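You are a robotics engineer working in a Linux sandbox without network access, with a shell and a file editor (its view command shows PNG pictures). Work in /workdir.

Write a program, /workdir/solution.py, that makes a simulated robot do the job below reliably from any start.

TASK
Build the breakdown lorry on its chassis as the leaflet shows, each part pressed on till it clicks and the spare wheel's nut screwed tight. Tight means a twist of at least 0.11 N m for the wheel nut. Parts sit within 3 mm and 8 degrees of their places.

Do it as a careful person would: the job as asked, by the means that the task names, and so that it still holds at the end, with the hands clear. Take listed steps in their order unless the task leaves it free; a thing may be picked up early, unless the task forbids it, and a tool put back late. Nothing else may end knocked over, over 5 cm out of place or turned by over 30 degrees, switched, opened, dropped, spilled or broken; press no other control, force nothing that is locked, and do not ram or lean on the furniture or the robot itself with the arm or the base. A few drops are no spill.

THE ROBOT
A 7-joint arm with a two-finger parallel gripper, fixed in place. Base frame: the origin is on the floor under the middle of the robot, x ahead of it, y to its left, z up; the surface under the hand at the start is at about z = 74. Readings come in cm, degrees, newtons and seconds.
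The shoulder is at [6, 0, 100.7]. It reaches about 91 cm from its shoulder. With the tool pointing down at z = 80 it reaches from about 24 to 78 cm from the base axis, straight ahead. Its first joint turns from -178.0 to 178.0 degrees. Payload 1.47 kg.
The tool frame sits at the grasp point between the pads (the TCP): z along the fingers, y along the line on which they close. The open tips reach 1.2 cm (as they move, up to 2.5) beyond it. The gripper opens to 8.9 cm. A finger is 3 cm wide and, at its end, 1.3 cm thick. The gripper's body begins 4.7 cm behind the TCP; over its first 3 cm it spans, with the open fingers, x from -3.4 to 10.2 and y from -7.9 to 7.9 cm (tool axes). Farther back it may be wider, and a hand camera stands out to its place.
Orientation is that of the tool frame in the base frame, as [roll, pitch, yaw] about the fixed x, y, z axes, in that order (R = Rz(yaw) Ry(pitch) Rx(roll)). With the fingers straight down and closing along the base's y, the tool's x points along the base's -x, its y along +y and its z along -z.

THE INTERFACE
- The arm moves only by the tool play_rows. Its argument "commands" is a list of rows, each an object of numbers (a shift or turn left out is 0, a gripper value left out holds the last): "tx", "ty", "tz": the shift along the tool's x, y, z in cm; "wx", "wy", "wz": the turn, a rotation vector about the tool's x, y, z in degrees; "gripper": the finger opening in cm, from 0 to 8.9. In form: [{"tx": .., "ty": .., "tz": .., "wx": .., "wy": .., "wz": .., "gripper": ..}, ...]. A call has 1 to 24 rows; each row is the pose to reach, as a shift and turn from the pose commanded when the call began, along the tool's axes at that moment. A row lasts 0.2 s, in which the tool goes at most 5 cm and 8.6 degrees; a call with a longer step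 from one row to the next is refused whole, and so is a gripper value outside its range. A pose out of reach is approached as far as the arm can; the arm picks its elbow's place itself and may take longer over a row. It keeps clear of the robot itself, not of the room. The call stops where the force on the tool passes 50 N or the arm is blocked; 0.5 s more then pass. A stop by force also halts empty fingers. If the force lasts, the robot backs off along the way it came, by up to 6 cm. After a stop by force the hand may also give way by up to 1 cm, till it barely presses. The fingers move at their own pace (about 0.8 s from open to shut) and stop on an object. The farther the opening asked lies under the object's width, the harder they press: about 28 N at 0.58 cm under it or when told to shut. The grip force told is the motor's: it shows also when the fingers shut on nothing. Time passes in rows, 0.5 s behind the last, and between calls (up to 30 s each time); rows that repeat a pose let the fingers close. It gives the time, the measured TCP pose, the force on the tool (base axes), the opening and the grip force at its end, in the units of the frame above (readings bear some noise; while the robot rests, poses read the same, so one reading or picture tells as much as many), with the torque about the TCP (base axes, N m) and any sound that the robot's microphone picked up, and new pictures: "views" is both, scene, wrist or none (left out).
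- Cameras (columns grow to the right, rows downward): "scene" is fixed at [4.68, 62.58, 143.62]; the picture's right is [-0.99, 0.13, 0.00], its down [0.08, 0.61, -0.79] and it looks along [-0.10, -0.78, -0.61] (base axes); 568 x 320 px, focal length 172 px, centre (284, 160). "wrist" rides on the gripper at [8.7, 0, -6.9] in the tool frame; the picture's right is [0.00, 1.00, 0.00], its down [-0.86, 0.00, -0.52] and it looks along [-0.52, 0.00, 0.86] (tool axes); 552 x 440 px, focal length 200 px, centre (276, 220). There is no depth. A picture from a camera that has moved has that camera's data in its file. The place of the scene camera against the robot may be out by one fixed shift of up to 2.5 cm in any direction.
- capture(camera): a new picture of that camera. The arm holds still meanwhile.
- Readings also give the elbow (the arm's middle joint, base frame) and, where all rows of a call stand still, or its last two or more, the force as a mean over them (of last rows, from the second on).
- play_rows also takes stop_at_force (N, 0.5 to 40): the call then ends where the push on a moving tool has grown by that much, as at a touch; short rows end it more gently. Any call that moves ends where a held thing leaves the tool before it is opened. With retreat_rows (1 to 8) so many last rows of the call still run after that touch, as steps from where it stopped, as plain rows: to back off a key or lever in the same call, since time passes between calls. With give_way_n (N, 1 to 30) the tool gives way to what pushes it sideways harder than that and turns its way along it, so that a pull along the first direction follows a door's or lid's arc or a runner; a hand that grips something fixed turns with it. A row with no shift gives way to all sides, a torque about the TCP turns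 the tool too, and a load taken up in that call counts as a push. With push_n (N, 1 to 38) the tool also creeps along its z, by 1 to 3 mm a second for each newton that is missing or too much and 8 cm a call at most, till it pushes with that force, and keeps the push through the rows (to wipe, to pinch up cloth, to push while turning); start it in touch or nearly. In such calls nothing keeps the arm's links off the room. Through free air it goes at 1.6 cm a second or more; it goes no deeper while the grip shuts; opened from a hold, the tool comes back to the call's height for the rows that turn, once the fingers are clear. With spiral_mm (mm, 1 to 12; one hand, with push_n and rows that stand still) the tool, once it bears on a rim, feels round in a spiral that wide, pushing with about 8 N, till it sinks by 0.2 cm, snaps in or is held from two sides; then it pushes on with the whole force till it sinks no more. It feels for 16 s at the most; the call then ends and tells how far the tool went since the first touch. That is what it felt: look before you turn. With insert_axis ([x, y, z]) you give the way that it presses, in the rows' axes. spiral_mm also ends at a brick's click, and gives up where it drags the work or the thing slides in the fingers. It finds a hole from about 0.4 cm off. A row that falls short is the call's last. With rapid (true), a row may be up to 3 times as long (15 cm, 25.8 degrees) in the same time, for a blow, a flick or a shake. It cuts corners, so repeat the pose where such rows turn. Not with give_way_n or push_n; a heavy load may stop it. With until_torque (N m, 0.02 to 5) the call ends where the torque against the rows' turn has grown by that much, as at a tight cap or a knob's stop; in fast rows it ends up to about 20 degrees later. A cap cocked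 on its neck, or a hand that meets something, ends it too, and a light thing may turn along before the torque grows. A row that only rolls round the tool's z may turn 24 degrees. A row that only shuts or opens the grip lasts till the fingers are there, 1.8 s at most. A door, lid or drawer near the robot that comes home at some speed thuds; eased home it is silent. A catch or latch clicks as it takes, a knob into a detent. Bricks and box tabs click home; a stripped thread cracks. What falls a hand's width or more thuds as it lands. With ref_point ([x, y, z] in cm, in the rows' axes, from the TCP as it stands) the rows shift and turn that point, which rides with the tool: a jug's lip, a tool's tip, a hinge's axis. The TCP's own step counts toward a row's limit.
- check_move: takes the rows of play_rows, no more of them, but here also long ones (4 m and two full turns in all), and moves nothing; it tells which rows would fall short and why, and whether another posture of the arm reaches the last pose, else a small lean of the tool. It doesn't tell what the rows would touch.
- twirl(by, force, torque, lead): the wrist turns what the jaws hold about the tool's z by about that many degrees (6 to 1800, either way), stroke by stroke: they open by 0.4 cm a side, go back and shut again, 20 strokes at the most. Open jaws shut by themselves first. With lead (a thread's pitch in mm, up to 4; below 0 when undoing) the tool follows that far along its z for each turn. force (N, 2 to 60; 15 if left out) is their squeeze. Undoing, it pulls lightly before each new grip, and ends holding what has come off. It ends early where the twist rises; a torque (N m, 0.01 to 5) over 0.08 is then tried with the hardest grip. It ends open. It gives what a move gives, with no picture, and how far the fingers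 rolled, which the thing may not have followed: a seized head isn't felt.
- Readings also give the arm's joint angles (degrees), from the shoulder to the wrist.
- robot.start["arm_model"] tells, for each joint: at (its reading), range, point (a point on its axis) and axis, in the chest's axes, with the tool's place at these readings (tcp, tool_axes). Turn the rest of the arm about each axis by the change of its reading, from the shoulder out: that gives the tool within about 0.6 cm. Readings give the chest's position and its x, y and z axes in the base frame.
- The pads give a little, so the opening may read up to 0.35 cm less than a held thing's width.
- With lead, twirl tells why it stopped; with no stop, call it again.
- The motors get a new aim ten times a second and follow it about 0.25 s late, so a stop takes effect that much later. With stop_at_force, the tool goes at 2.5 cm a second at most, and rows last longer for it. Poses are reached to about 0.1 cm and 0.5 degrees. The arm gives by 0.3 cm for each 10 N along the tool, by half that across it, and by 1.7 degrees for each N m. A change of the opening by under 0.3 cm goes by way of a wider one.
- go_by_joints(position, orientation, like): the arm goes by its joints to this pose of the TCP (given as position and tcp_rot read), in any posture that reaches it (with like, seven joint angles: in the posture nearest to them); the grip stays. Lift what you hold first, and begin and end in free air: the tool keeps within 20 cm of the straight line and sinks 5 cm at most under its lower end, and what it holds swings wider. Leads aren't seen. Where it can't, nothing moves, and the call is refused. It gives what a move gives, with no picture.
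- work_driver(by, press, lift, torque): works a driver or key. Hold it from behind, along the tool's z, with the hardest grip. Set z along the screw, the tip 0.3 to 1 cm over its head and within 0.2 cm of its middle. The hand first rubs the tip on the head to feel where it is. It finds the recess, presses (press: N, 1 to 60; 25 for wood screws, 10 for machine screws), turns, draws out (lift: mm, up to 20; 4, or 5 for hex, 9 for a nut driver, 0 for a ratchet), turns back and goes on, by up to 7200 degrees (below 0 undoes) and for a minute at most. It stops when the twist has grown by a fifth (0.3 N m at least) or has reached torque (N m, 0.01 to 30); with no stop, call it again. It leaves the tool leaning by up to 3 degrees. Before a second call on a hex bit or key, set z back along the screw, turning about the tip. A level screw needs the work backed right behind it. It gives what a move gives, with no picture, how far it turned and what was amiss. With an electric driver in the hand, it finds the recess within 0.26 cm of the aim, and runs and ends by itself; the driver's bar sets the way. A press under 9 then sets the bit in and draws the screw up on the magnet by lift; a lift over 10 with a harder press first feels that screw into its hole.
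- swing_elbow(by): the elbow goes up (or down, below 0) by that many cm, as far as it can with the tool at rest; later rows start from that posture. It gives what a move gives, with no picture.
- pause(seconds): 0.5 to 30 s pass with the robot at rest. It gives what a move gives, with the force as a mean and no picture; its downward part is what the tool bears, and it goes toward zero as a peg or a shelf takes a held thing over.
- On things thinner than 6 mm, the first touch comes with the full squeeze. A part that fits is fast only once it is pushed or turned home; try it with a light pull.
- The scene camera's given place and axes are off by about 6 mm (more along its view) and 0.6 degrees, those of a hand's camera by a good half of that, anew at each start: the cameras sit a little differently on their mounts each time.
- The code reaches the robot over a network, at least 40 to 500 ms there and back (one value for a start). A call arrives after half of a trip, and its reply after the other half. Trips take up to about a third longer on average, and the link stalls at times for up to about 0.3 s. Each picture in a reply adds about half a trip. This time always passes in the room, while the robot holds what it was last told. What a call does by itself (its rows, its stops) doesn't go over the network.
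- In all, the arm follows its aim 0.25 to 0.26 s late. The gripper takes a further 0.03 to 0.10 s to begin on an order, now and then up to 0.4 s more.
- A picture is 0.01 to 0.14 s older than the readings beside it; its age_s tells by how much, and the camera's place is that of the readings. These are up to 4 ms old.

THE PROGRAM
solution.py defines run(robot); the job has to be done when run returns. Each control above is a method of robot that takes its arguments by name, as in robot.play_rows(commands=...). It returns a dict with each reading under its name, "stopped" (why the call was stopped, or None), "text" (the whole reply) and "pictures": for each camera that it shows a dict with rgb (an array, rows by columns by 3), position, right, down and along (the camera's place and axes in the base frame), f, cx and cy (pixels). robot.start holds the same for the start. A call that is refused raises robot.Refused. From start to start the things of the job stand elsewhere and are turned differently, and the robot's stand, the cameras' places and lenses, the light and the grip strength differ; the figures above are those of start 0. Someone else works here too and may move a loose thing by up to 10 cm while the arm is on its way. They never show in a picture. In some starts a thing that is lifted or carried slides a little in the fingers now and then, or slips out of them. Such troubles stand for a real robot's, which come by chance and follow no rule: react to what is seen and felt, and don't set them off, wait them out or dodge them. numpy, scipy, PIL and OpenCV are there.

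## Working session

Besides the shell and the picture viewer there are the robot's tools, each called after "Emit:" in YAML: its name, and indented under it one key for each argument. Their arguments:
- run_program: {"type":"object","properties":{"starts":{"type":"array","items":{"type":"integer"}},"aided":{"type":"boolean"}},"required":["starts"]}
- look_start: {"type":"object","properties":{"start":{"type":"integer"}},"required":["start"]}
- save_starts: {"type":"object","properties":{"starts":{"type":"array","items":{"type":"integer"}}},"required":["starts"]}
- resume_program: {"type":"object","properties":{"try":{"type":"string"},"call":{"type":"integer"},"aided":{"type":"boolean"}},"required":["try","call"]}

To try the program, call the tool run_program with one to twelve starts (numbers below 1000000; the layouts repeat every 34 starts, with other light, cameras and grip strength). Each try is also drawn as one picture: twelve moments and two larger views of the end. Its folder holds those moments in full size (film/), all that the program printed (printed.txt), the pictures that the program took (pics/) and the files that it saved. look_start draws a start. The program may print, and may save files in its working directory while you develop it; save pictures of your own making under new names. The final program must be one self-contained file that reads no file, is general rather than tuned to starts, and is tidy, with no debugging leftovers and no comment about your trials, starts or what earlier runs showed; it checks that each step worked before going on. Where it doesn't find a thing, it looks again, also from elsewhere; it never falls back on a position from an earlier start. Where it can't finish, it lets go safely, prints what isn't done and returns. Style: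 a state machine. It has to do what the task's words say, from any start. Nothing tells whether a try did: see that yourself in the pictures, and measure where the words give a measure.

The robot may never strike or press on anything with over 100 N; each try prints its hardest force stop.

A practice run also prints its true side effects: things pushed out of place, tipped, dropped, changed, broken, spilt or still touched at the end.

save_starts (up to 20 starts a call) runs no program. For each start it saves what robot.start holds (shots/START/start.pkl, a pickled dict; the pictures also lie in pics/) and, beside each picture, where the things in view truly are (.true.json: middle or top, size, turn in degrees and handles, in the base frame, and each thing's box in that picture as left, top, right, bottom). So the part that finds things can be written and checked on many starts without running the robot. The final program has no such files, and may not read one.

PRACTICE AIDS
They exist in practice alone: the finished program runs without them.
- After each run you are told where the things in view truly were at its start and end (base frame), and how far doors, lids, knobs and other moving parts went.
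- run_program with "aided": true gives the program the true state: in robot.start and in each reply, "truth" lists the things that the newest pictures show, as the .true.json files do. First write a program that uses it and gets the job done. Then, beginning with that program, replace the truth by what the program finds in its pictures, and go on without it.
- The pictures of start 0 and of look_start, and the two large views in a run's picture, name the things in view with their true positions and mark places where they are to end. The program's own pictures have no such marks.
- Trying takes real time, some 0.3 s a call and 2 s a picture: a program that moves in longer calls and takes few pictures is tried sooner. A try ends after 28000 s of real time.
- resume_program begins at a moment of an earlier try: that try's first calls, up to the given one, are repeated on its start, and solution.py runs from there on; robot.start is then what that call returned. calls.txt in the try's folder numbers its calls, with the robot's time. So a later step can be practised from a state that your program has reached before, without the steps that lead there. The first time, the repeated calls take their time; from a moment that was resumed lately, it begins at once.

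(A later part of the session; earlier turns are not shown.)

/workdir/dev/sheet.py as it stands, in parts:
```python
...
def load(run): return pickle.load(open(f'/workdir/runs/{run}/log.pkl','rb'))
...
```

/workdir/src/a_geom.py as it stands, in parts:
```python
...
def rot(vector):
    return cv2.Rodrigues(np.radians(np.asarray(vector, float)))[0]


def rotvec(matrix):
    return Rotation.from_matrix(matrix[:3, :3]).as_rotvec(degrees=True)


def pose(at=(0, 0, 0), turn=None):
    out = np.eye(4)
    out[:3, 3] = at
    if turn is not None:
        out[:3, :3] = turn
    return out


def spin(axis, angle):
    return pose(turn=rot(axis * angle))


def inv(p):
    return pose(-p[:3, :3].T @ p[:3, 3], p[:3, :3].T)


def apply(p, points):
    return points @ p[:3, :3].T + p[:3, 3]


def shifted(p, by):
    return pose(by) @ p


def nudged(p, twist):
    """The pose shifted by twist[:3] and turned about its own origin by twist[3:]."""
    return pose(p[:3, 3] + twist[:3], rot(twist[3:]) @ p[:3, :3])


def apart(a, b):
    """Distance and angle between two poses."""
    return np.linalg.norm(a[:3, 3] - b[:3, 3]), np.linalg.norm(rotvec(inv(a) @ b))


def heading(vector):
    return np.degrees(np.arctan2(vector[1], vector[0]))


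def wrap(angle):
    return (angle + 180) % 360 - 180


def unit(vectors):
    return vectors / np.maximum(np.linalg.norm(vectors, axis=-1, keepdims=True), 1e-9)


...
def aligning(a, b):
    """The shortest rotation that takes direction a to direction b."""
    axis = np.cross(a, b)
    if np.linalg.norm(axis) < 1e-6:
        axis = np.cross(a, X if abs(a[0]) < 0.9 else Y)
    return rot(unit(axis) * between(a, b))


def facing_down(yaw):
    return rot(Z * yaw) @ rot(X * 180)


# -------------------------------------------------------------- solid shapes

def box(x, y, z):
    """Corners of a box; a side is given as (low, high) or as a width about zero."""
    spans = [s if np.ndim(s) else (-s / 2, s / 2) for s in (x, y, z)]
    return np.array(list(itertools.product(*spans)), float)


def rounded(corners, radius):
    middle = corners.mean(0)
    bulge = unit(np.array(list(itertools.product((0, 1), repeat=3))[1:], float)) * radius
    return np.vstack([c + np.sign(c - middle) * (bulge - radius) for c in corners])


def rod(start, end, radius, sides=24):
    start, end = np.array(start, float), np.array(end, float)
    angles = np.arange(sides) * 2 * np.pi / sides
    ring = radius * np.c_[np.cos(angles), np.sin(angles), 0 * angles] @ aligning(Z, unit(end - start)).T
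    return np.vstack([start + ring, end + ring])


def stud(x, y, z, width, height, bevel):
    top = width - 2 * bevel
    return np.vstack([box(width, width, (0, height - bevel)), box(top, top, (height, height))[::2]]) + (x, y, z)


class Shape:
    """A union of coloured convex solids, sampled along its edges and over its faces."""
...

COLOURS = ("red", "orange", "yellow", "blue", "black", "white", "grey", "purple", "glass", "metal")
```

View /workdir/dev/v.png

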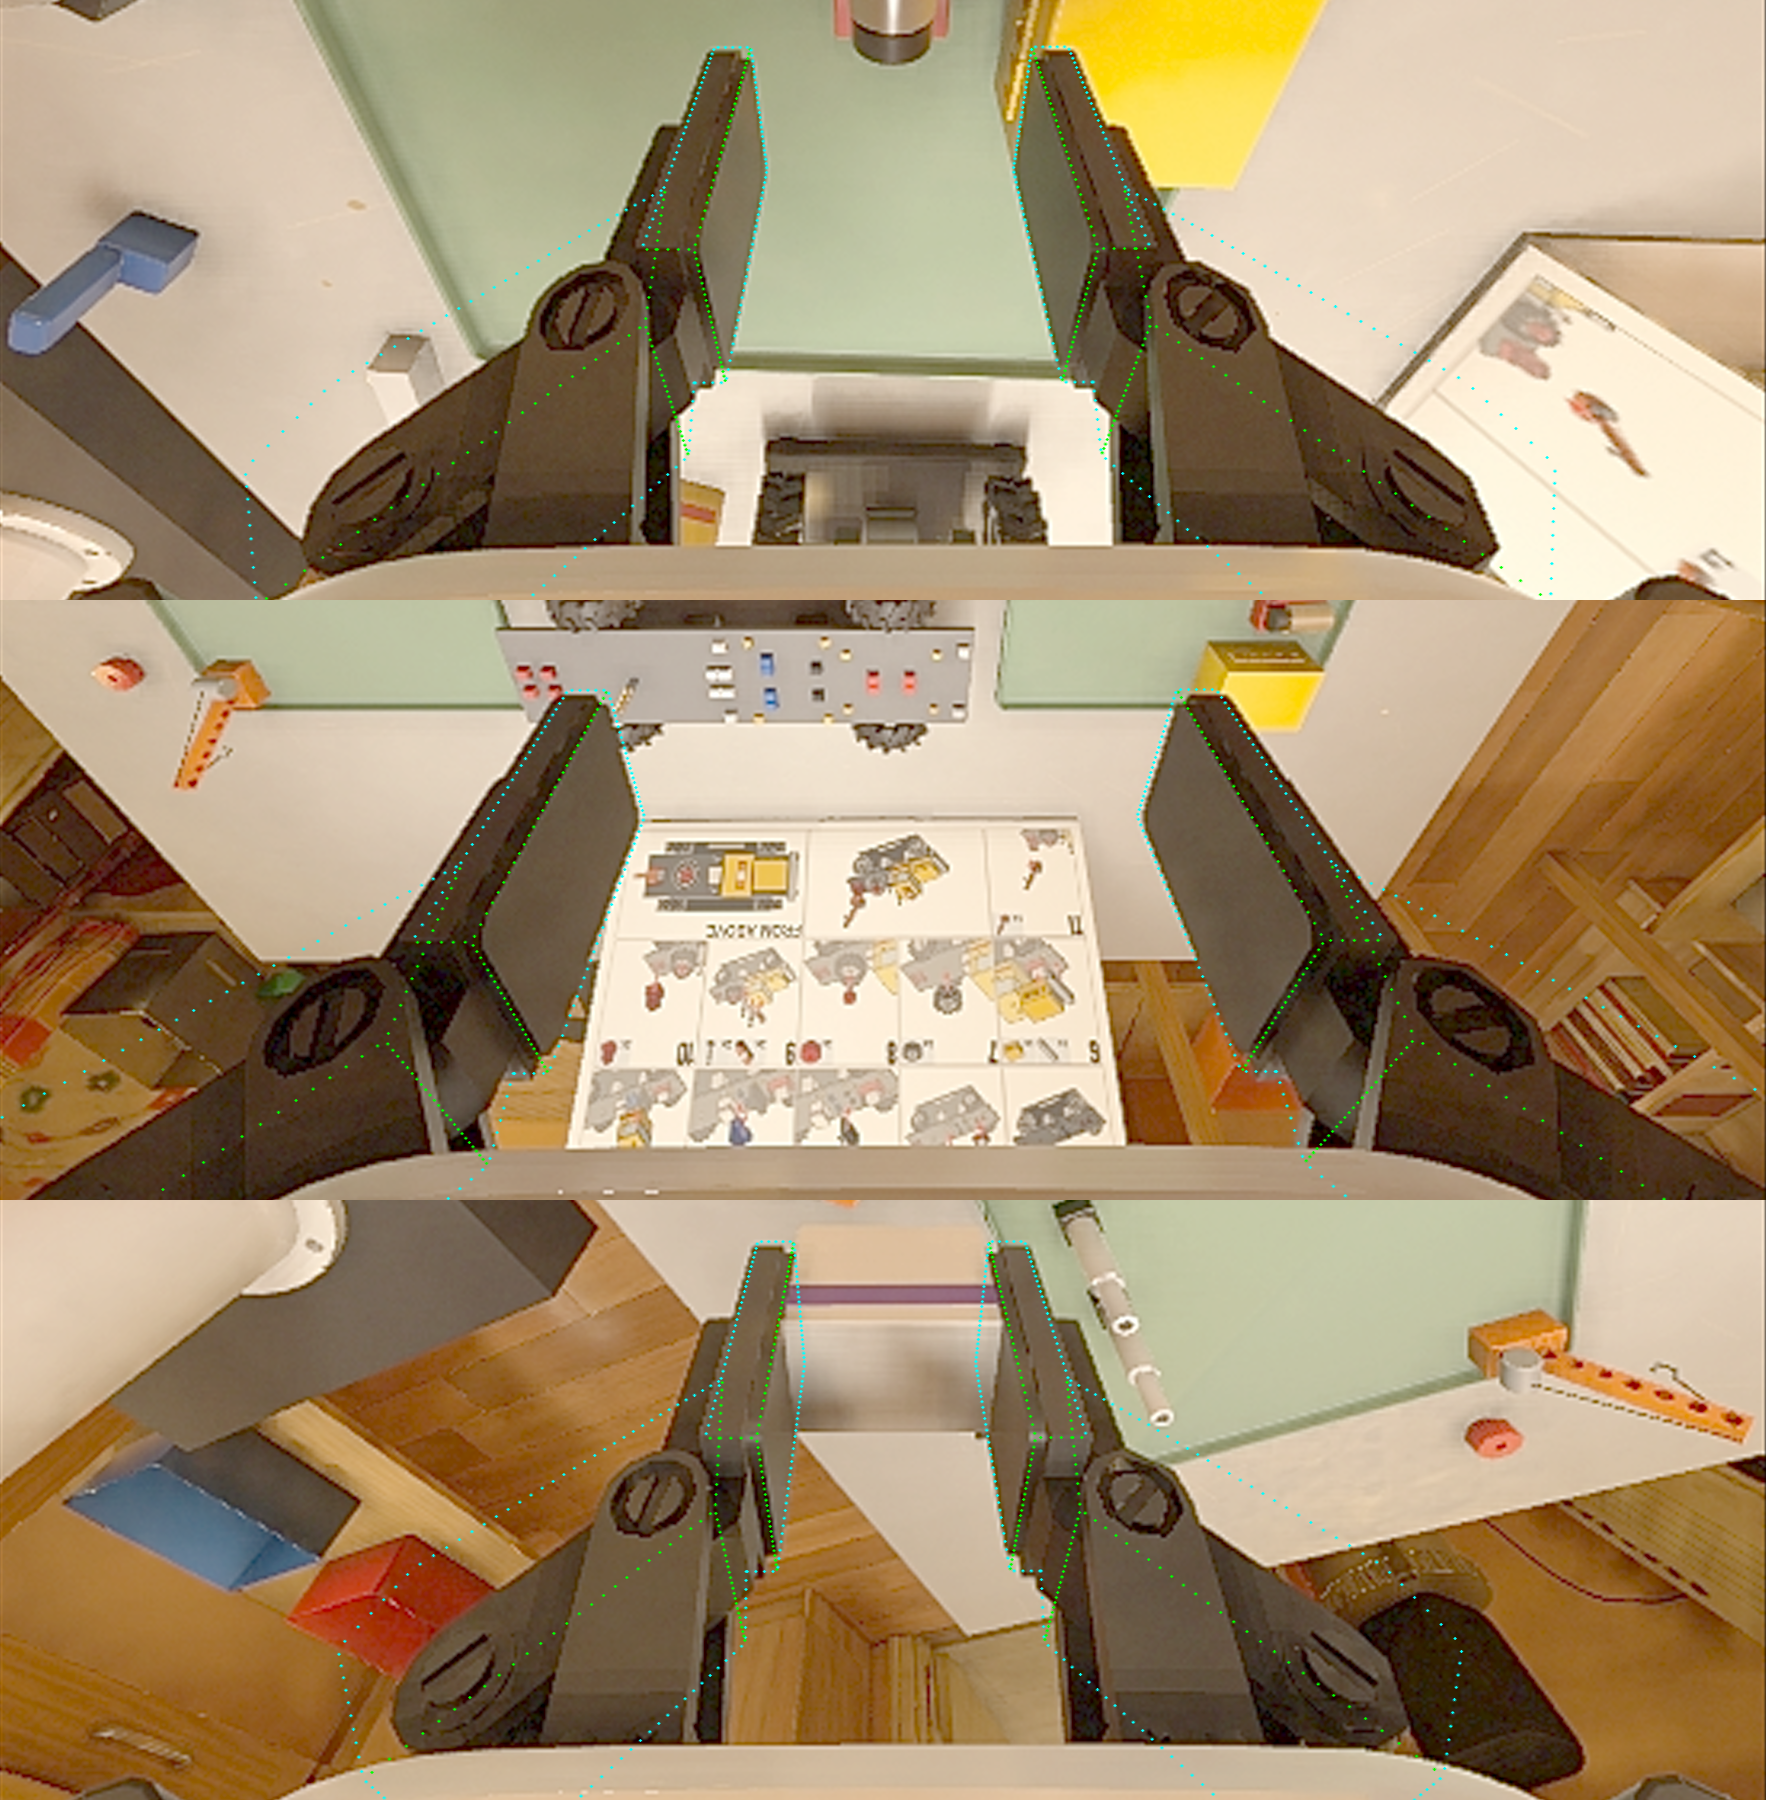

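```bash
cd /workdir/src; python3 - <<'E'
s=open('a_geom.py').read()
s=s.replace('''

COLOURS = ("red", "orange", "yellow", "blue", "black", "white", "grey", "purple", "glass", "metal")

''','\n')
s=s.replace('''# -------------------------------------------------------------- solid shapes
''','''# -------------------------------------------------------------- solid shapes

COLOURS = ("red", "orange", "yellow", "blue", "black", "white", "grey", "purple", "glass", "metal")

''')
open('a_geom.py','w').write(s)
E
cat > b_kit.py <<'E'

# ------------------------------------------------------------------- the kit
# A part's frame lies in the middle of its underside, x towards the lorry's tail.
# The chassis' frame lies in the middle of its deck and points the same way.

SIDES = (1, -1)
DECK_HEIGHT = 6.6
STUD_HEIGHT = 0.6
BOLT_X, BOLT_TOP = 7.1, 3.2
TRAY_FLOOR, TRAY_RIM = 0.4, 1.2


def chassis_solids():
    wide = [("white", -14.6, 2.6), ("red", -11.2, 0.4), ("red", -8.8, 0.4), ("black", -5.1, 1.2),
            ("blue", -1.9, 1.03), ("blue", -1.9, 1.83), ("white", 1.0, 3.0), ("white", 0.9, 0.8),
            ("white", 1.7, 0.8), ("red", 12.5, 0.8), ("red", 14.1, 0.8)]
    narrow = [(-12.92, 2.32), (-7.08, 2.32), (-5.72, 3.32), (-0.88, 3.32)]
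    return ([("grey", box(30.54, 7.95, (-0.4, 0))), ("metal", rod((BOLT_X, 0, 0), (BOLT_X, 0, 3.1), 0.28, 12))]
            + [(colour, stud(x, s * y, 0, 0.77, 0.57, 0.1)) for colour, x, y in wide for s in SIDES]
            + [("yellow", stud(x, s * y, 0, 0.48, 0.57, 0.1)) for x, y in narrow for s in SIDES])


def undercarriage_solids():
    return [("black", box((-11, 11), 12.4, (-DECK_HEIGHT, -5.9))), ("grey", box(20, 4, (-DECK_HEIGHT, -0.4)))] + [
        ("black", rod((x, s * 4.1, -3), (x, s * 6.5, -3), 3.0, 12)) for x in (-9.6, 9.2) for s in SIDES]


def boom_corners():
    foot, head = np.array([0.21, 0, 1.73]), np.array([4.02, 0, 7.6])
    across = np.cross(unit(head - foot), Y)
    return np.array([end + a * 0.49 * across + b * 0.435 * Y for end in (foot, head) for a in SIDES for b in SIDES])


class Kind:
    """One kind of part: its shape, the boxes that the pads may pinch along an axis, its symmetry."""

    def __init__(self, name, solids, grips, turns=1):
        self.name, self.shape, self.grips, self.turns = name, Shape(solids), grips, turns
        self.twins = [spin(Z, 360 * k / turns) for k in range(turns)]
        self.round = turns > 4
        cloud = np.vstack([self.shape.edge, self.shape.skin])
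        self.cloud = cloud[np.unique(np.round(cloud / 0.3), axis=0, return_index=True)[1]]


def all_round(corners):
    return [(axis, corners) for axis in range(3)]


KINDS = {kind.name: kind for kind in [
    Kind("drive motor",
         [("red", box(4.33, 2.95, (0, 1.36))), ("metal", rod((-1.96, 0, 1.8), (0.92, 0, 1.8), 1.09)),
          ("black", rod((0.92, 0, 1.8), (1.91, 0, 1.8), 1.08))],
         [(1, box(4.4, 3.0, (0, 1.4))), (0, box(4.4, 3.0, (0, 1.4))), (2, box(4.0, 0.8, (0, 2.9)))]),
    Kind("battery pack",
         [("white", box(2.55, 3.34, (0, 2.6))), ("purple", box(2.62, 3.42, (1.75, 2.23)))],
         all_round(box(2.6, 3.4, (0, 2.6))), turns=2),
    Kind("dashboard",
         [("black", box(1.32, 5.12, (0, 2.6))), ("grey", rod((0.78, -1.5, 3.14), (0.94, -1.5, 3.28), 0.78, 16))],
         [(1, box(1.4, 5.2, (0, 2.6))), (0, box(1.4, (-0.4, 2.6), (0, 2.6))), (2, box(1.4, (-0.4, 2.6), (0, 2.6)))]),
    Kind("seat",
         [("blue", box(2.12, 2.33, (0, 1.38))), ("blue", rounded(box((0.13, 1.08), 2.34, (0.9, 3.97)), 0.25))],
         [(1, box((-0.4, 1.1), 2.4, (0, 4.0))), (0, box((0.1, 1.1), 2.4, (1.5, 4.0)))]),
    Kind("cab",
         [("yellow", box(5.93, 7.72, (0, 6.75))), ("glass", box((-2.985, 0), 6.62, (3.62, 6.35))),
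          ("glass", box((-2.44, 1.26), 7.76, (3.62, 6.35)))]
         + [("yellow", stud(-0.8, s * 1.2, 6.75, 0.77, 0.63, 0.1)) for s in SIDES],
         [(0, box(6.0, 7.8, (0, 6.8))), (1, box(6.0, 7.8, (0, 6.8))), (2, box((0, 3.0), 7.8, (0, 6.8)))]),
    Kind("bumper",
         [("metal", box(1.56, 9.12, (0, 1.6)))]
         + [("white", rod((-0.78, s * 3.4, 0.94), (-1.02, s * 3.4, 0.94), 0.54, 16)) for s in SIDES],
         [(0, box(1.6, 5.6, (0, 1.6))), (2, box(1.6, 9.2, (0, 1.6)))]),
    Kind("bonnet",
         [("yellow", box(6.9, 5.74, (0, 3.76))), ("glass", box((-3.5, 0), 3.92, (0.73, 3.4)))],
         [(1, box(7.0, 5.8, (0, 3.8))), (0, box(7.0, 5.8, (0, 3.8))), (2, box(7.0, 5.8, (0, 3.8)))]),
    Kind("spare wheel",
         [("black", rod((0, 0, 0.05), (0, 0, 1.87), 2.8)), ("white", rod((0, 0, 0.02), (0, 0, 1.89), 1.76)),
          ("metal", rod((0, 0, 0.01), (0, 0, 1.905), 1.48)), ("metal", rod((0, 0, 0), (0, 0, 1.92), 0.29, 12))],
         [(1, box(1.6, 5.8, (0, 2.0))), (2, box(5.0, 5.0, (0, 2.0)))], turns=12),
    Kind("wheel nut",
         [("red", rod((0, 0, 0.015), (0, 0, 1.5), 1.25)), ("glass", rod((0, 0, 0), (0, 0, 1.515), 0.31, 12))],
         [(1, box(1.2, 2.6, (0, 1.5))), (2, box(2.2, 2.2, (0, 1.5)))], turns=12),
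    Kind("light bar",
         [("black", box(1.5, 5.1, (0, 1.07))), ("white", box(1.35, 1.58, (1.07, 1.7)))]
         + [("orange", rounded(box(1.35, (s * 0.79, s * 2.45), (0.87, 1.88)), 0.25)) for s in SIDES],
         [(0, box(1.6, 5.2, (0, 1.1))), (1, box(1.6, 5.2, (0, 1.1))), (2, box(1.4, 5.0, (0, 1.9)))], turns=2),
    Kind("exhaust stack",
         [("black", box(1.73, 1.73, (0, 1.48))), ("grey", rod((0, 0, 1.48), (0, 0, 5.64), 0.7)),
          ("grey", rod((0, 0, 5.64), (0, 0, 7.8), 0.47, 16)), ("glass", rod((0, 0, 7), (0, 0, 7.815), 0.28, 12))],
         [(1, box(0.8, 1.4, (1.6, 5.6)))], turns=4),
    Kind("crane post",
         [("red", box(3.13, 3.13, (0, 1.6))), ("red", box(2.38, 2.38, (1.6, 4.0)))]
         + [("red", stud(a * 0.4, b * 0.4, 4.0, 0.77, 0.6, 0.1)) for a in SIDES for b in SIDES]
         + [("glass", rod((a * 0.6, -1.205, z), (a * 0.6, 1.205, z), 0.36, 6)) for a in SIDES for z in (2.2, 3.4)],
         [(0, box(2.4, 2.4, (1.7, 4.0))), (1, box(2.4, 2.4, (1.7, 4.0))), (0, box(3.2, 3.2, (0, 1.6))),
          (1, box(3.2, 3.2, (0, 1.6)))], turns=2),
    Kind("crane jib",
         [("orange", box(3.52, 2.55, (0, 1.6))), ("grey", rod((-0.92, -1.01, 2.35), (-0.92, 1.01, 2.35), 0.79)),
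          ("orange", boom_corners())],
         [(1, box(3.6, 2.6, (0, 1.6)))]),
]}

# The leaflet's steps in their order: the part, and its place on the deck.
LEAFLET = [
    ("battery pack", (1.3, 0, 0)),
    ("drive motor", (-10.0, 0, 0)),
    ("dashboard", (-5.1, 0, 0)),
    ("seat", (-1.9, -1.43, 0)),
    ("seat", (-1.9, 1.43, 0)),
    ("cab", (-3.3, 0, 0)),
    ("bumper", (-14.6, 0, 0)),
    ("bonnet", (-10.0, 0, 0)),
    ("spare wheel", (BOLT_X, 0, 0)),
    ("wheel nut", (BOLT_X, 0, 2.0)),
    ("light bar", (-4.1, 0, 6.8)),
    ("exhaust stack", (1.0, 3.0, 0)),
    ("exhaust stack", (1.0, -3.0, 0)),
    ("crane post", (13.3, 0, 0)),
    ("crane jib", (13.3, 0, 4.0)),
]

CHASSIS = Shape(chassis_solids(), 0.2)
UNDERCARRIAGE = Shape(undercarriage_solids(), 0.3)

E
cat > c_arm.py <<'E'

# ------------------------------------------------------------------- the arm

OPEN = 8.9
CAMERA_MOUNT = pose((8.66, 0, -6.95), rot((-24.42, -24.42, 87.62)))


def tip_reach(gap):
    """How far the fingertips stand out beyond the tool point; the fingers swing on 5.5 cm links."""
    return np.sqrt(5.5 ** 2 - (gap / 2 - 0.9) ** 2) - 3.0


def finger_solids(gap):
    tip, solids = tip_reach(gap), []
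    for s in SIDES:
        outline = [(0.6, 1.0), (1.25, 1.4), (1.6, 3.9), (3.4, 5.6), (3.4, 9), (0.3, 9), (0.3, 3.9)]
        solids.append(("black", box(3.0, (s * gap / 2, s * (gap / 2 + 0.62)), (tip - 3.9, tip))))
        solids.append(("black", np.array([(a * (0.6 if back < 3 else 1.5), s * (gap / 2 + out), tip - back)
                                          for a in SIDES for out, back in outline])))
    return solids


def hand_clearance(points, shut, opened):
    """The least distance of points (tool frame) from the hand, its fingers anywhere between two gaps."""
    if not len(points):
        return np.inf
    x, y, z = points[:, 0], np.abs(points[:, 1]), points[:, 2]
    back = tip_reach(shut) - z
    wedge = (y - opened / 2 - np.minimum(0.65 + 0.5 * np.maximum(back, 0), 3.5)) * 0.9
    finger = np.maximum.reduce([np.abs(x) - 1.5, shut / 2 - y, wedge, -back])
    body = np.maximum.reduce([-3.5 - x, x - 10.4, y - 7.9, z + 4.7])
    return min(finger.min(), body.min() - 0.3)


def hand_corners(shut, opened):
    return np.vstack([box(3.0, opened + 1.3, (0, tip_reach(shut))), box((-3.5, 10.4), 15.8, (-12, -4.7))])


class Blocked(Exception):
    """A move did not get where it should."""


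class Dropped(Exception):
    """The held part has left the fingers."""


class Arm:
    """Kinematics and moves. Every move is reckoned from the measured pose."""

    def __init__(self, robot):
        self.robot = robot
        model, chest = robot.start["arm_model"], np.array(robot.start["chest position"])
        self.rest, self.limits = np.array(model["at"]), np.array(model["range"]) + (5, -5)
        self.pivots, self.axes = model["point"] + chest, unit(np.array(model["axis"]))
        tool_axes = Rotation.from_matrix(np.array(model["tool_axes"]).T).as_matrix()
        self.rest_pose = pose(model["tcp"] + chest, tool_axes)
        self.shoulder = self.pivots[0]
        self.sounds = []
        self._read(robot.start)

    def _read(self, reply):
        self.reply = reply
        self.pose = pose(reply["position"], Rotation.from_euler("xyz", reply["tcp_rot"], degrees=True).as_matrix())
        self.gap, self.joints = reply["finger_gap"], np.array(reply["joint angles"])
        self.force = np.array(reply.get("mean force", reply["ft_force"]))
        if reply.get("heard"):
            self.sounds.append(str(reply["heard"]))
        return reply

    def call(self, control, **arguments):
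        try:
            reply = self._read(getattr(self.robot, control)(**arguments))
        except self.robot.Refused as refusal:
            raise Blocked(f"{control} was refused: {refusal}") from None
        if "left the tool" in reply["text"]:
            raise Dropped()
        return reply

    def forward(self, joints):
        """The tool's pose, and a point on each joint's axis and its direction."""
        chain, pivots, axes = np.eye(4), [], []
        for pivot, axis, angle in zip(self.pivots, self.axes, joints - self.rest):
            pivots.append(apply(chain, pivot))
            axes.append(chain[:3, :3] @ axis)
            turn = rot(axis * angle)
            chain = chain @ pose(pivot - turn @ pivot, turn)
        return chain @ self.rest_pose, np.array(pivots), np.array(axes)

    def solve(self, target):
        """Joint angles for a pose with the elbow up, or None where it is out of comfortable reach."""
        wrist = target[:3, 3] - 24.7 * target[:3, 2] - self.shoulder
        if np.linalg.norm(wrist) > 73 or np.hypot(*wrist[:2]) < 19:
            return None
        bearing = heading(wrist)
        level = aligning(target[:3, 2], -Z) @ target[:3, 0]
        joints = np.array([bearing, 10, 0, 100, 0, 70, np.clip(wrap(bearing - heading(level)), -170, 170)])
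        ease = np.array([1, 1, 0.2, 1, 1, 1, 1])
        for _ in range(40):
            now, pivots, axes = self.forward(joints)
            error = np.r_[target[:3, 3] - now[:3, 3], 30 * np.radians(rotvec(target @ inv(now)))]
            if np.linalg.norm(error) < 0.03:
                return joints if joints[3] > 27 and joints[5] > 8 and abs(joints[2]) < 15 else None
            jacobian = np.c_[np.cross(axes, now[:3, 3] - pivots), 30 * axes].T * ease
            step = np.degrees(jacobian.T @ np.linalg.solve(jacobian @ jacobian.T + 4 * np.eye(6), error)) * ease
            joints = np.clip(joints + step / max(1, np.abs(step).max() / 25), *self.limits.T)
        return None

    def within_reach(self, target):
        """The pose, drawn in towards the robot or pushed out as far as it takes to reach it."""
        outward = unit((target[:3, 3] - self.shoulder) * (1, 1, 0))
        way = -outward if np.hypot(*(target[:3, 3] - self.shoulder)[:2]) > 45 else outward
        for distance in np.arange(0, 24, 1.5):
            if self.solve(shifted(target, way * distance)) is not None:
                return shifted(target, way * distance)
        raise Blocked("out of reach")

    def play(self, path, gap=None, **options):
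        """Plays the poses of a path as rows, in as many calls as it takes."""
        views = options.pop("views", "none")
        for first in range(0, len(path), 20):
            rows = []
            for target in path[first:first + 20]:
                local = inv(self.pose) @ target
                row = dict(zip(("tx", "ty", "tz", "wx", "wy", "wz"), np.r_[local[:3, 3], rotvec(local)].tolist()))
                rows.append(row if gap is None else {**row, "gripper": float(np.clip(gap, 0, OPEN))})
            last = first + 20 >= len(path)
            self.call("play_rows", commands=rows, views=views if last else "none", **options)
            if self.reply["stopped"] or not last and apart(self.pose, path[first + 19])[0] > 1:
                break
        return self.reply

    @staticmethod
    def line(start, end, pace=3.5):
        distance, angle = apart(start, end)
        count = int(max(distance / pace, angle / 6.5)) + 1
        twist = np.r_[end[:3, 3] - start[:3, 3], rotvec(end @ inv(start))]
        return [nudged(start, twist * k / count) for k in range(1, count + 1)]

    def arc(self, start, end, joints):
        """A path round the robot's base; the wrist turns the way that its joints allow."""
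        goal = self.solve(end)
        if goal is None:
            raise Blocked("out of reach")
        a, b = start[:3, 3] - self.shoulder, end[:3, 3] - self.shoulder
        off_start = rotvec(start @ inv(self.forward(joints)[0]))
        dense = []
        for t in np.linspace(0, 1, 121)[1:]:
            radius = np.hypot(*a[:2]) * (1 - t) + np.hypot(*b[:2]) * t
            at = rot(Z * (heading(a) + t * wrap(heading(b) - heading(a)))) @ (radius, 0, a[2] * (1 - t) + b[2] * t)
            turn = rot(off_start * (1 - t)) @ self.forward(joints + t * (goal - joints))[0][:3, :3]
            dense.append(pose(self.shoulder + at, turn))
        path = [start]
        for here, ahead in zip(dense, dense[1:]):
            distance, angle = apart(path[-1], ahead)
            if distance > 3.6 or angle > 7:
                path.append(here)
        return path[1:] + [end]

    def follow(self, path, gap=None, **options):
        """Plays a path to its end, or raises Blocked."""
        self.play(path + path[-1:], gap, **options)
        distance, angle = apart(self.pose, path[-1])
        if self.reply["stopped"] or distance > 0.8 or angle > 3:
            raise Blocked(self.reply["stopped"] or "the arm fell short")

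    def move(self, target, gap=None, pace=3.5, **options):
        self.follow(self.line(self.pose, target, pace), gap, **options)

    def settle(self, target, tolerance=0.05):
        """Takes up the small error that is left after a move."""
        for _ in range(3):
            distance, angle = apart(self.pose, target)
            if distance < tolerance and angle < 0.35:
                break
            self.move(target, pace=1)

    def set_gap(self, gap, **options):
        self.play([self.pose] * 3, gap, **options)

    def unfold(self, target):
        """Goes by the joints into the plain elbow-up posture."""
        angles = Rotation.from_matrix(target[:3, :3]).as_euler("xyz", degrees=True)
        self.call("go_by_joints", position=target[:3, 3].tolist(), orientation=angles.tolist(),
                  like=self.solve(target).tolist())

E
cd /workdir; python3 - <<'E'
import time,pickle
t=time.time()
exec(open('src/a_geom.py').read()+open('src/b_kit.py').read()+open('src/c_arm.py').read())
print(time.time()-t)
np.set_printoptions(precision=2,suppress=True)
for k in KINDS.values(): print(k.name,len(k.shape.edge),len(k.shape.skin),len(k.shape.planes),len(k.cloud))
print(len(CHASSIS.edge),len(CHASSIS.skin),len(CHASSIS.planes))
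class R: start=pickle.load(open('shots/9/start.pkl','rb'))
a=Arm(R); print(a.forward(a.joints)[0],a.pose)
t=time.time()
for r in (25,28,30,35,50,70,74,76,77,78): print(r,a.solve(pose((r,0,77),facing_down(30))))
print(time.time()-t, tip_reach(8.89),tip_reach(2))
for tilt in (10,20,30,40):
    print(tilt,max(r for r in np.arange(70,100,.5) if a.solve(pose((r,0,77),rot(-Y*tilt)@facing_down(0))) is not None))
E
```

```text
2.1884841918945312
drive motor 1048 668 58 732
battery pack 396 541 12 474
dashboard 320 580 24 457
seat 660 416 84 407
cab 1404 3114 38 2653
bumper 456 723 42 511
bonnet 704 1941 12 1648
spare wheel 1596 954 92 1014
wheel nut 480 241 40 249
light bar 948 425 168 363
exhaust stack 1196 446 64 456
crane post 1172 767 84 797
crane jib 804 842 38 690
2484 3521 320
[[ -1.    -0.    -0.    16.08]
 [ -0.     1.     0.    38.58]
 [  0.     0.    -1.   103.23]
 [  0.     0.     0.     1.  ]] [[ -1.    -0.     0.    16.11]
 [ -0.     1.    -0.    38.54]
 [  0.    -0.    -1.   103.21]
 [  0.     0.     0.     1.  ]]
25 None
28 None
30 [ -0.02 -18.14   0.   175.12   0.01  23.03 -30.02]
35 [ -0.02  -7.77   0.   165.49   0.01  22.28 -30.01]
50 [ -0.02  15.13   0.   135.22   0.    29.65 -30.01]
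70 [ -0.01  46.4   -0.    82.39   0.    51.21 -30.  ]
74 [ -0.01  55.51  -0.    65.97   0.    58.51 -30.  ]
76 [ -0.01  61.6   -0.    54.87   0.    63.53 -30.  ]
77 [ -0.01  65.5   -0.    47.73   0.    66.75 -30.  ]
78 [ -0.01  71.07  -0.    37.49   0.    71.41 -30.  ]
0.09661197662353516 1.205112959243782 2.499090833947008
10 82.5
20 86.0
30 89.5
40 91.5
```

```bash
cd /workdir; ls; ls src dev runs; wc -l src/*; cat src/a_geom.py
```

```text
dev
pics
runs
shots
solution.py
src
start0
dev:
ba.py
base.py
cal14_cam.pkl
cal14_tool.pkl
fing.py
fitcha.py
fitlib.py
fitparts.py
kin0.py
lay.py
lay_a.png
lay_b.png
parts_sheet.py
rect.py
sheet.py
tab.py
up.py
v.png
v1.png
v2.png
v3.png

runs:
002_start1
004_start6
005_start6
006_start14
007_start14

src:
a_geom.py
b_kit.py
c_arm.py
  191 src/a_geom.py
  123 src/b_kit.py
  185 src/c_arm.py
  499 total
import itertools

import cv2
import numpy as np
from scipy.spatial import ConvexHull
from scipy.spatial.transform import Rotation

# ------------------------------------------------------------------ geometry
# Lengths are in cm and angles in degrees; a pose is a 4 x 4 matrix.

X, Y, Z = np.eye(3)


def rot(vector):
    return cv2.Rodrigues(np.radians(np.asarray(vector, float)))[0]


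def rotvec(matrix):
    return Rotation.from_matrix(matrix[:3, :3]).as_rotvec(degrees=True)


def pose(at=(0, 0, 0), turn=None):
    out = np.eye(4)
    out[:3, 3] = at
    if turn is not None:
        out[:3, :3] = turn
    return out


def spin(axis, angle):
    return pose(turn=rot(axis * angle))


def inv(p):
    return pose(-p[:3, :3].T @ p[:3, 3], p[:3, :3].T)


def apply(p, points):
    return points @ p[:3, :3].T + p[:3, 3]


def shifted(p, by):
    return pose(by) @ p


def nudged(p, twist):
    """The pose shifted by twist[:3] and turned about its own origin by twist[3:]."""
    return pose(p[:3, 3] + twist[:3], rot(twist[3:]) @ p[:3, :3])


def apart(a, b):
    """Distance and angle between two poses."""
    return np.linalg.norm(a[:3, 3] - b[:3, 3]), np.linalg.norm(rotvec(inv(a) @ b))


def heading(vector):
    return np.degrees(np.arctan2(vector[1], vector[0]))


def wrap(angle):
    return (angle + 180) % 360 - 180


def unit(vectors):
    return vectors / np.maximum(np.linalg.norm(vectors, axis=-1, keepdims=True), 1e-9)


def between(a, b):
    return np.degrees(np.arccos(np.clip(unit(a) @ unit(b), -1, 1)))


def aligning(a, b):
    """The shortest rotation that takes direction a to direction b."""
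    axis = np.cross(a, b)
    if np.linalg.norm(axis) < 1e-6:
        axis = np.cross(a, X if abs(a[0]) < 0.9 else Y)
    return rot(unit(axis) * between(a, b))


def facing_down(yaw):
    return rot(Z * yaw) @ rot(X * 180)


# -------------------------------------------------------------- solid shapes

COLOURS = ("red", "orange", "yellow", "blue", "black", "white", "grey", "purple", "glass", "metal")


def box(x, y, z):
    """Corners of a box; a side is given as (low, high) or as a width about zero."""
    spans = [s if np.ndim(s) else (-s / 2, s / 2) for s in (x, y, z)]
    return np.array(list(itertools.product(*spans)), float)


def rounded(corners, radius):
    middle = corners.mean(0)
    bulge = unit(np.array(list(itertools.product((0, 1), repeat=3))[1:], float)) * radius
    return np.vstack([c + np.sign(c - middle) * (bulge - radius) for c in corners])


def rod(start, end, radius, sides=24):
    start, end = np.array(start, float), np.array(end, float)
    angles = np.arange(sides) * 2 * np.pi / sides
    ring = radius * np.c_[np.cos(angles), np.sin(angles), 0 * angles] @ aligning(Z, unit(end - start)).T
    return np.vstack([start + ring, end + ring])


def stud(x, y, z, width, height, bevel):
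    top = width - 2 * bevel
    return np.vstack([box(width, width, (0, height - bevel)), box(top, top, (height, height))[::2]]) + (x, y, z)


class Shape:
    """A union of coloured convex solids, sampled along its edges and over its faces."""

    def __init__(self, solids, spacing=0.15):
        self.vertices = np.vstack([points for _, points in solids])
        planes, edges, skin, self.first, self.ties = [], [], [], [], []
        offset = 0
        for colour, points in solids:
            hull = ConvexHull(points)
            self.first.append(sum(map(len, planes)))
            planes.append(np.unique(hull.equations.round(5), axis=0))
            for face, corners in enumerate(hull.simplices):
                normal = hull.equations[face, :3]
                skin += [(*p, *normal, COLOURS.index(colour)) for p in self._scatter(points[corners], 2 * spacing)]
                for k, other in enumerate(hull.neighbors[face]):
                    beside = hull.equations[other, :3]
                    if other < face or normal @ beside > 0.9999:
                        continue
                    i, j = np.delete(corners, k)
                    along = points[j] - points[i]
                    count = max(1, round(np.linalg.norm(along) / spacing))
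                    for t in (np.arange(count) + 0.5) / count:
                        edges.append((*(points[i] + t * along), *unit(along), *normal, *beside,
                                      np.linalg.norm(along) / count))
                        self.ties.append((offset + i, offset + j, t))
            offset += len(points)
        self.planes = np.vstack(planes)
        edges, skin = np.array(edges), np.array(skin)
        bare = ~self.contains(skin[:, :3] + 0.01 * skin[:, 3:6])
        self.skin, self.skin_normal, self.skin_colour = skin[bare, :3], skin[bare, 3:6], skin[bare, 6].astype(int)
        self.edge, self.along, self.left, self.right = np.split(edges[:, :12], 4, axis=1)
        self.length = edges[:, 12]
        self.crease = (self.left * self.right).sum(1) < 0.6
        self.low, self.high = self.vertices.min(0), self.vertices.max(0)
        self.middle = (self.low + self.high) / 2
        self.radius = np.linalg.norm(self.vertices - self.middle, axis=1).max()

    @staticmethod
    def _scatter(triangle, spacing):
        a, b, c = triangle
        random = np.random.default_rng(int(abs(triangle @ (7, 31, 101)).sum() * 100))
        count = int(np.linalg.norm(np.cross(b - a, c - a)) / 2 / spacing ** 2 + random.random())
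        uv = (random.random(2) + np.arange(count)[:, None] * (0.75488, 0.56984)) % 1
        uv = np.where(uv.sum(1, keepdims=True) > 1, 1 - uv, uv)
        return a + uv @ (b - a, c - a)

    def depth(self, points):
        """How far each point lies outside the shape (a lower bound); negative inside."""
        heights = points @ self.planes[:, :3].T + self.planes[:, 3]
        return np.maximum.reduceat(heights, self.first, axis=1).min(1)

    def contains(self, points):
        return self.depth(points) < 0

    def hides(self, points, eye, skin=0.012):
        """Which points the shape hides from the eye."""
        if not len(points):
            return np.zeros(0, bool)
        here = (points @ self.planes[:, :3].T + self.planes[:, 3] + skin).astype(np.float32)
        there = (self.planes[:, :3] @ eye + self.planes[:, 3] + skin).astype(np.float32)
        drop = here - there
        cut = here / np.where(np.abs(drop) < 1e-6, 1e-6, drop)
        enter = np.maximum.reduceat(np.where(drop > -1e-6, cut, 0), self.first, axis=1)
        leave = np.minimum.reduceat(np.where(drop > -1e-6, 1, cut), self.first, axis=1)
        return (np.maximum(enter, 0) < np.minimum(leave, 1)).any(1)

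    def edges_seen(self, eye):
        """Indices of the edge samples seen from the eye, and which of them are on an outline."""
        sight = unit(eye - self.edge)
        a, b = (sight * self.left).sum(1), (sight * self.right).sum(1)
        outline = a * b < 0
        index = np.flatnonzero(outline | self.crease & (np.minimum(a, b) > 0.05))
        index = index[~self.hides(self.edge[index], eye)]
        return index, outline[index]

    def skin_seen(self, eye):
        index = np.flatnonzero((unit(eye - self.skin) * self.skin_normal).sum(1) > 0.2)
        return index[~self.hides(self.skin[index], eye)]
```

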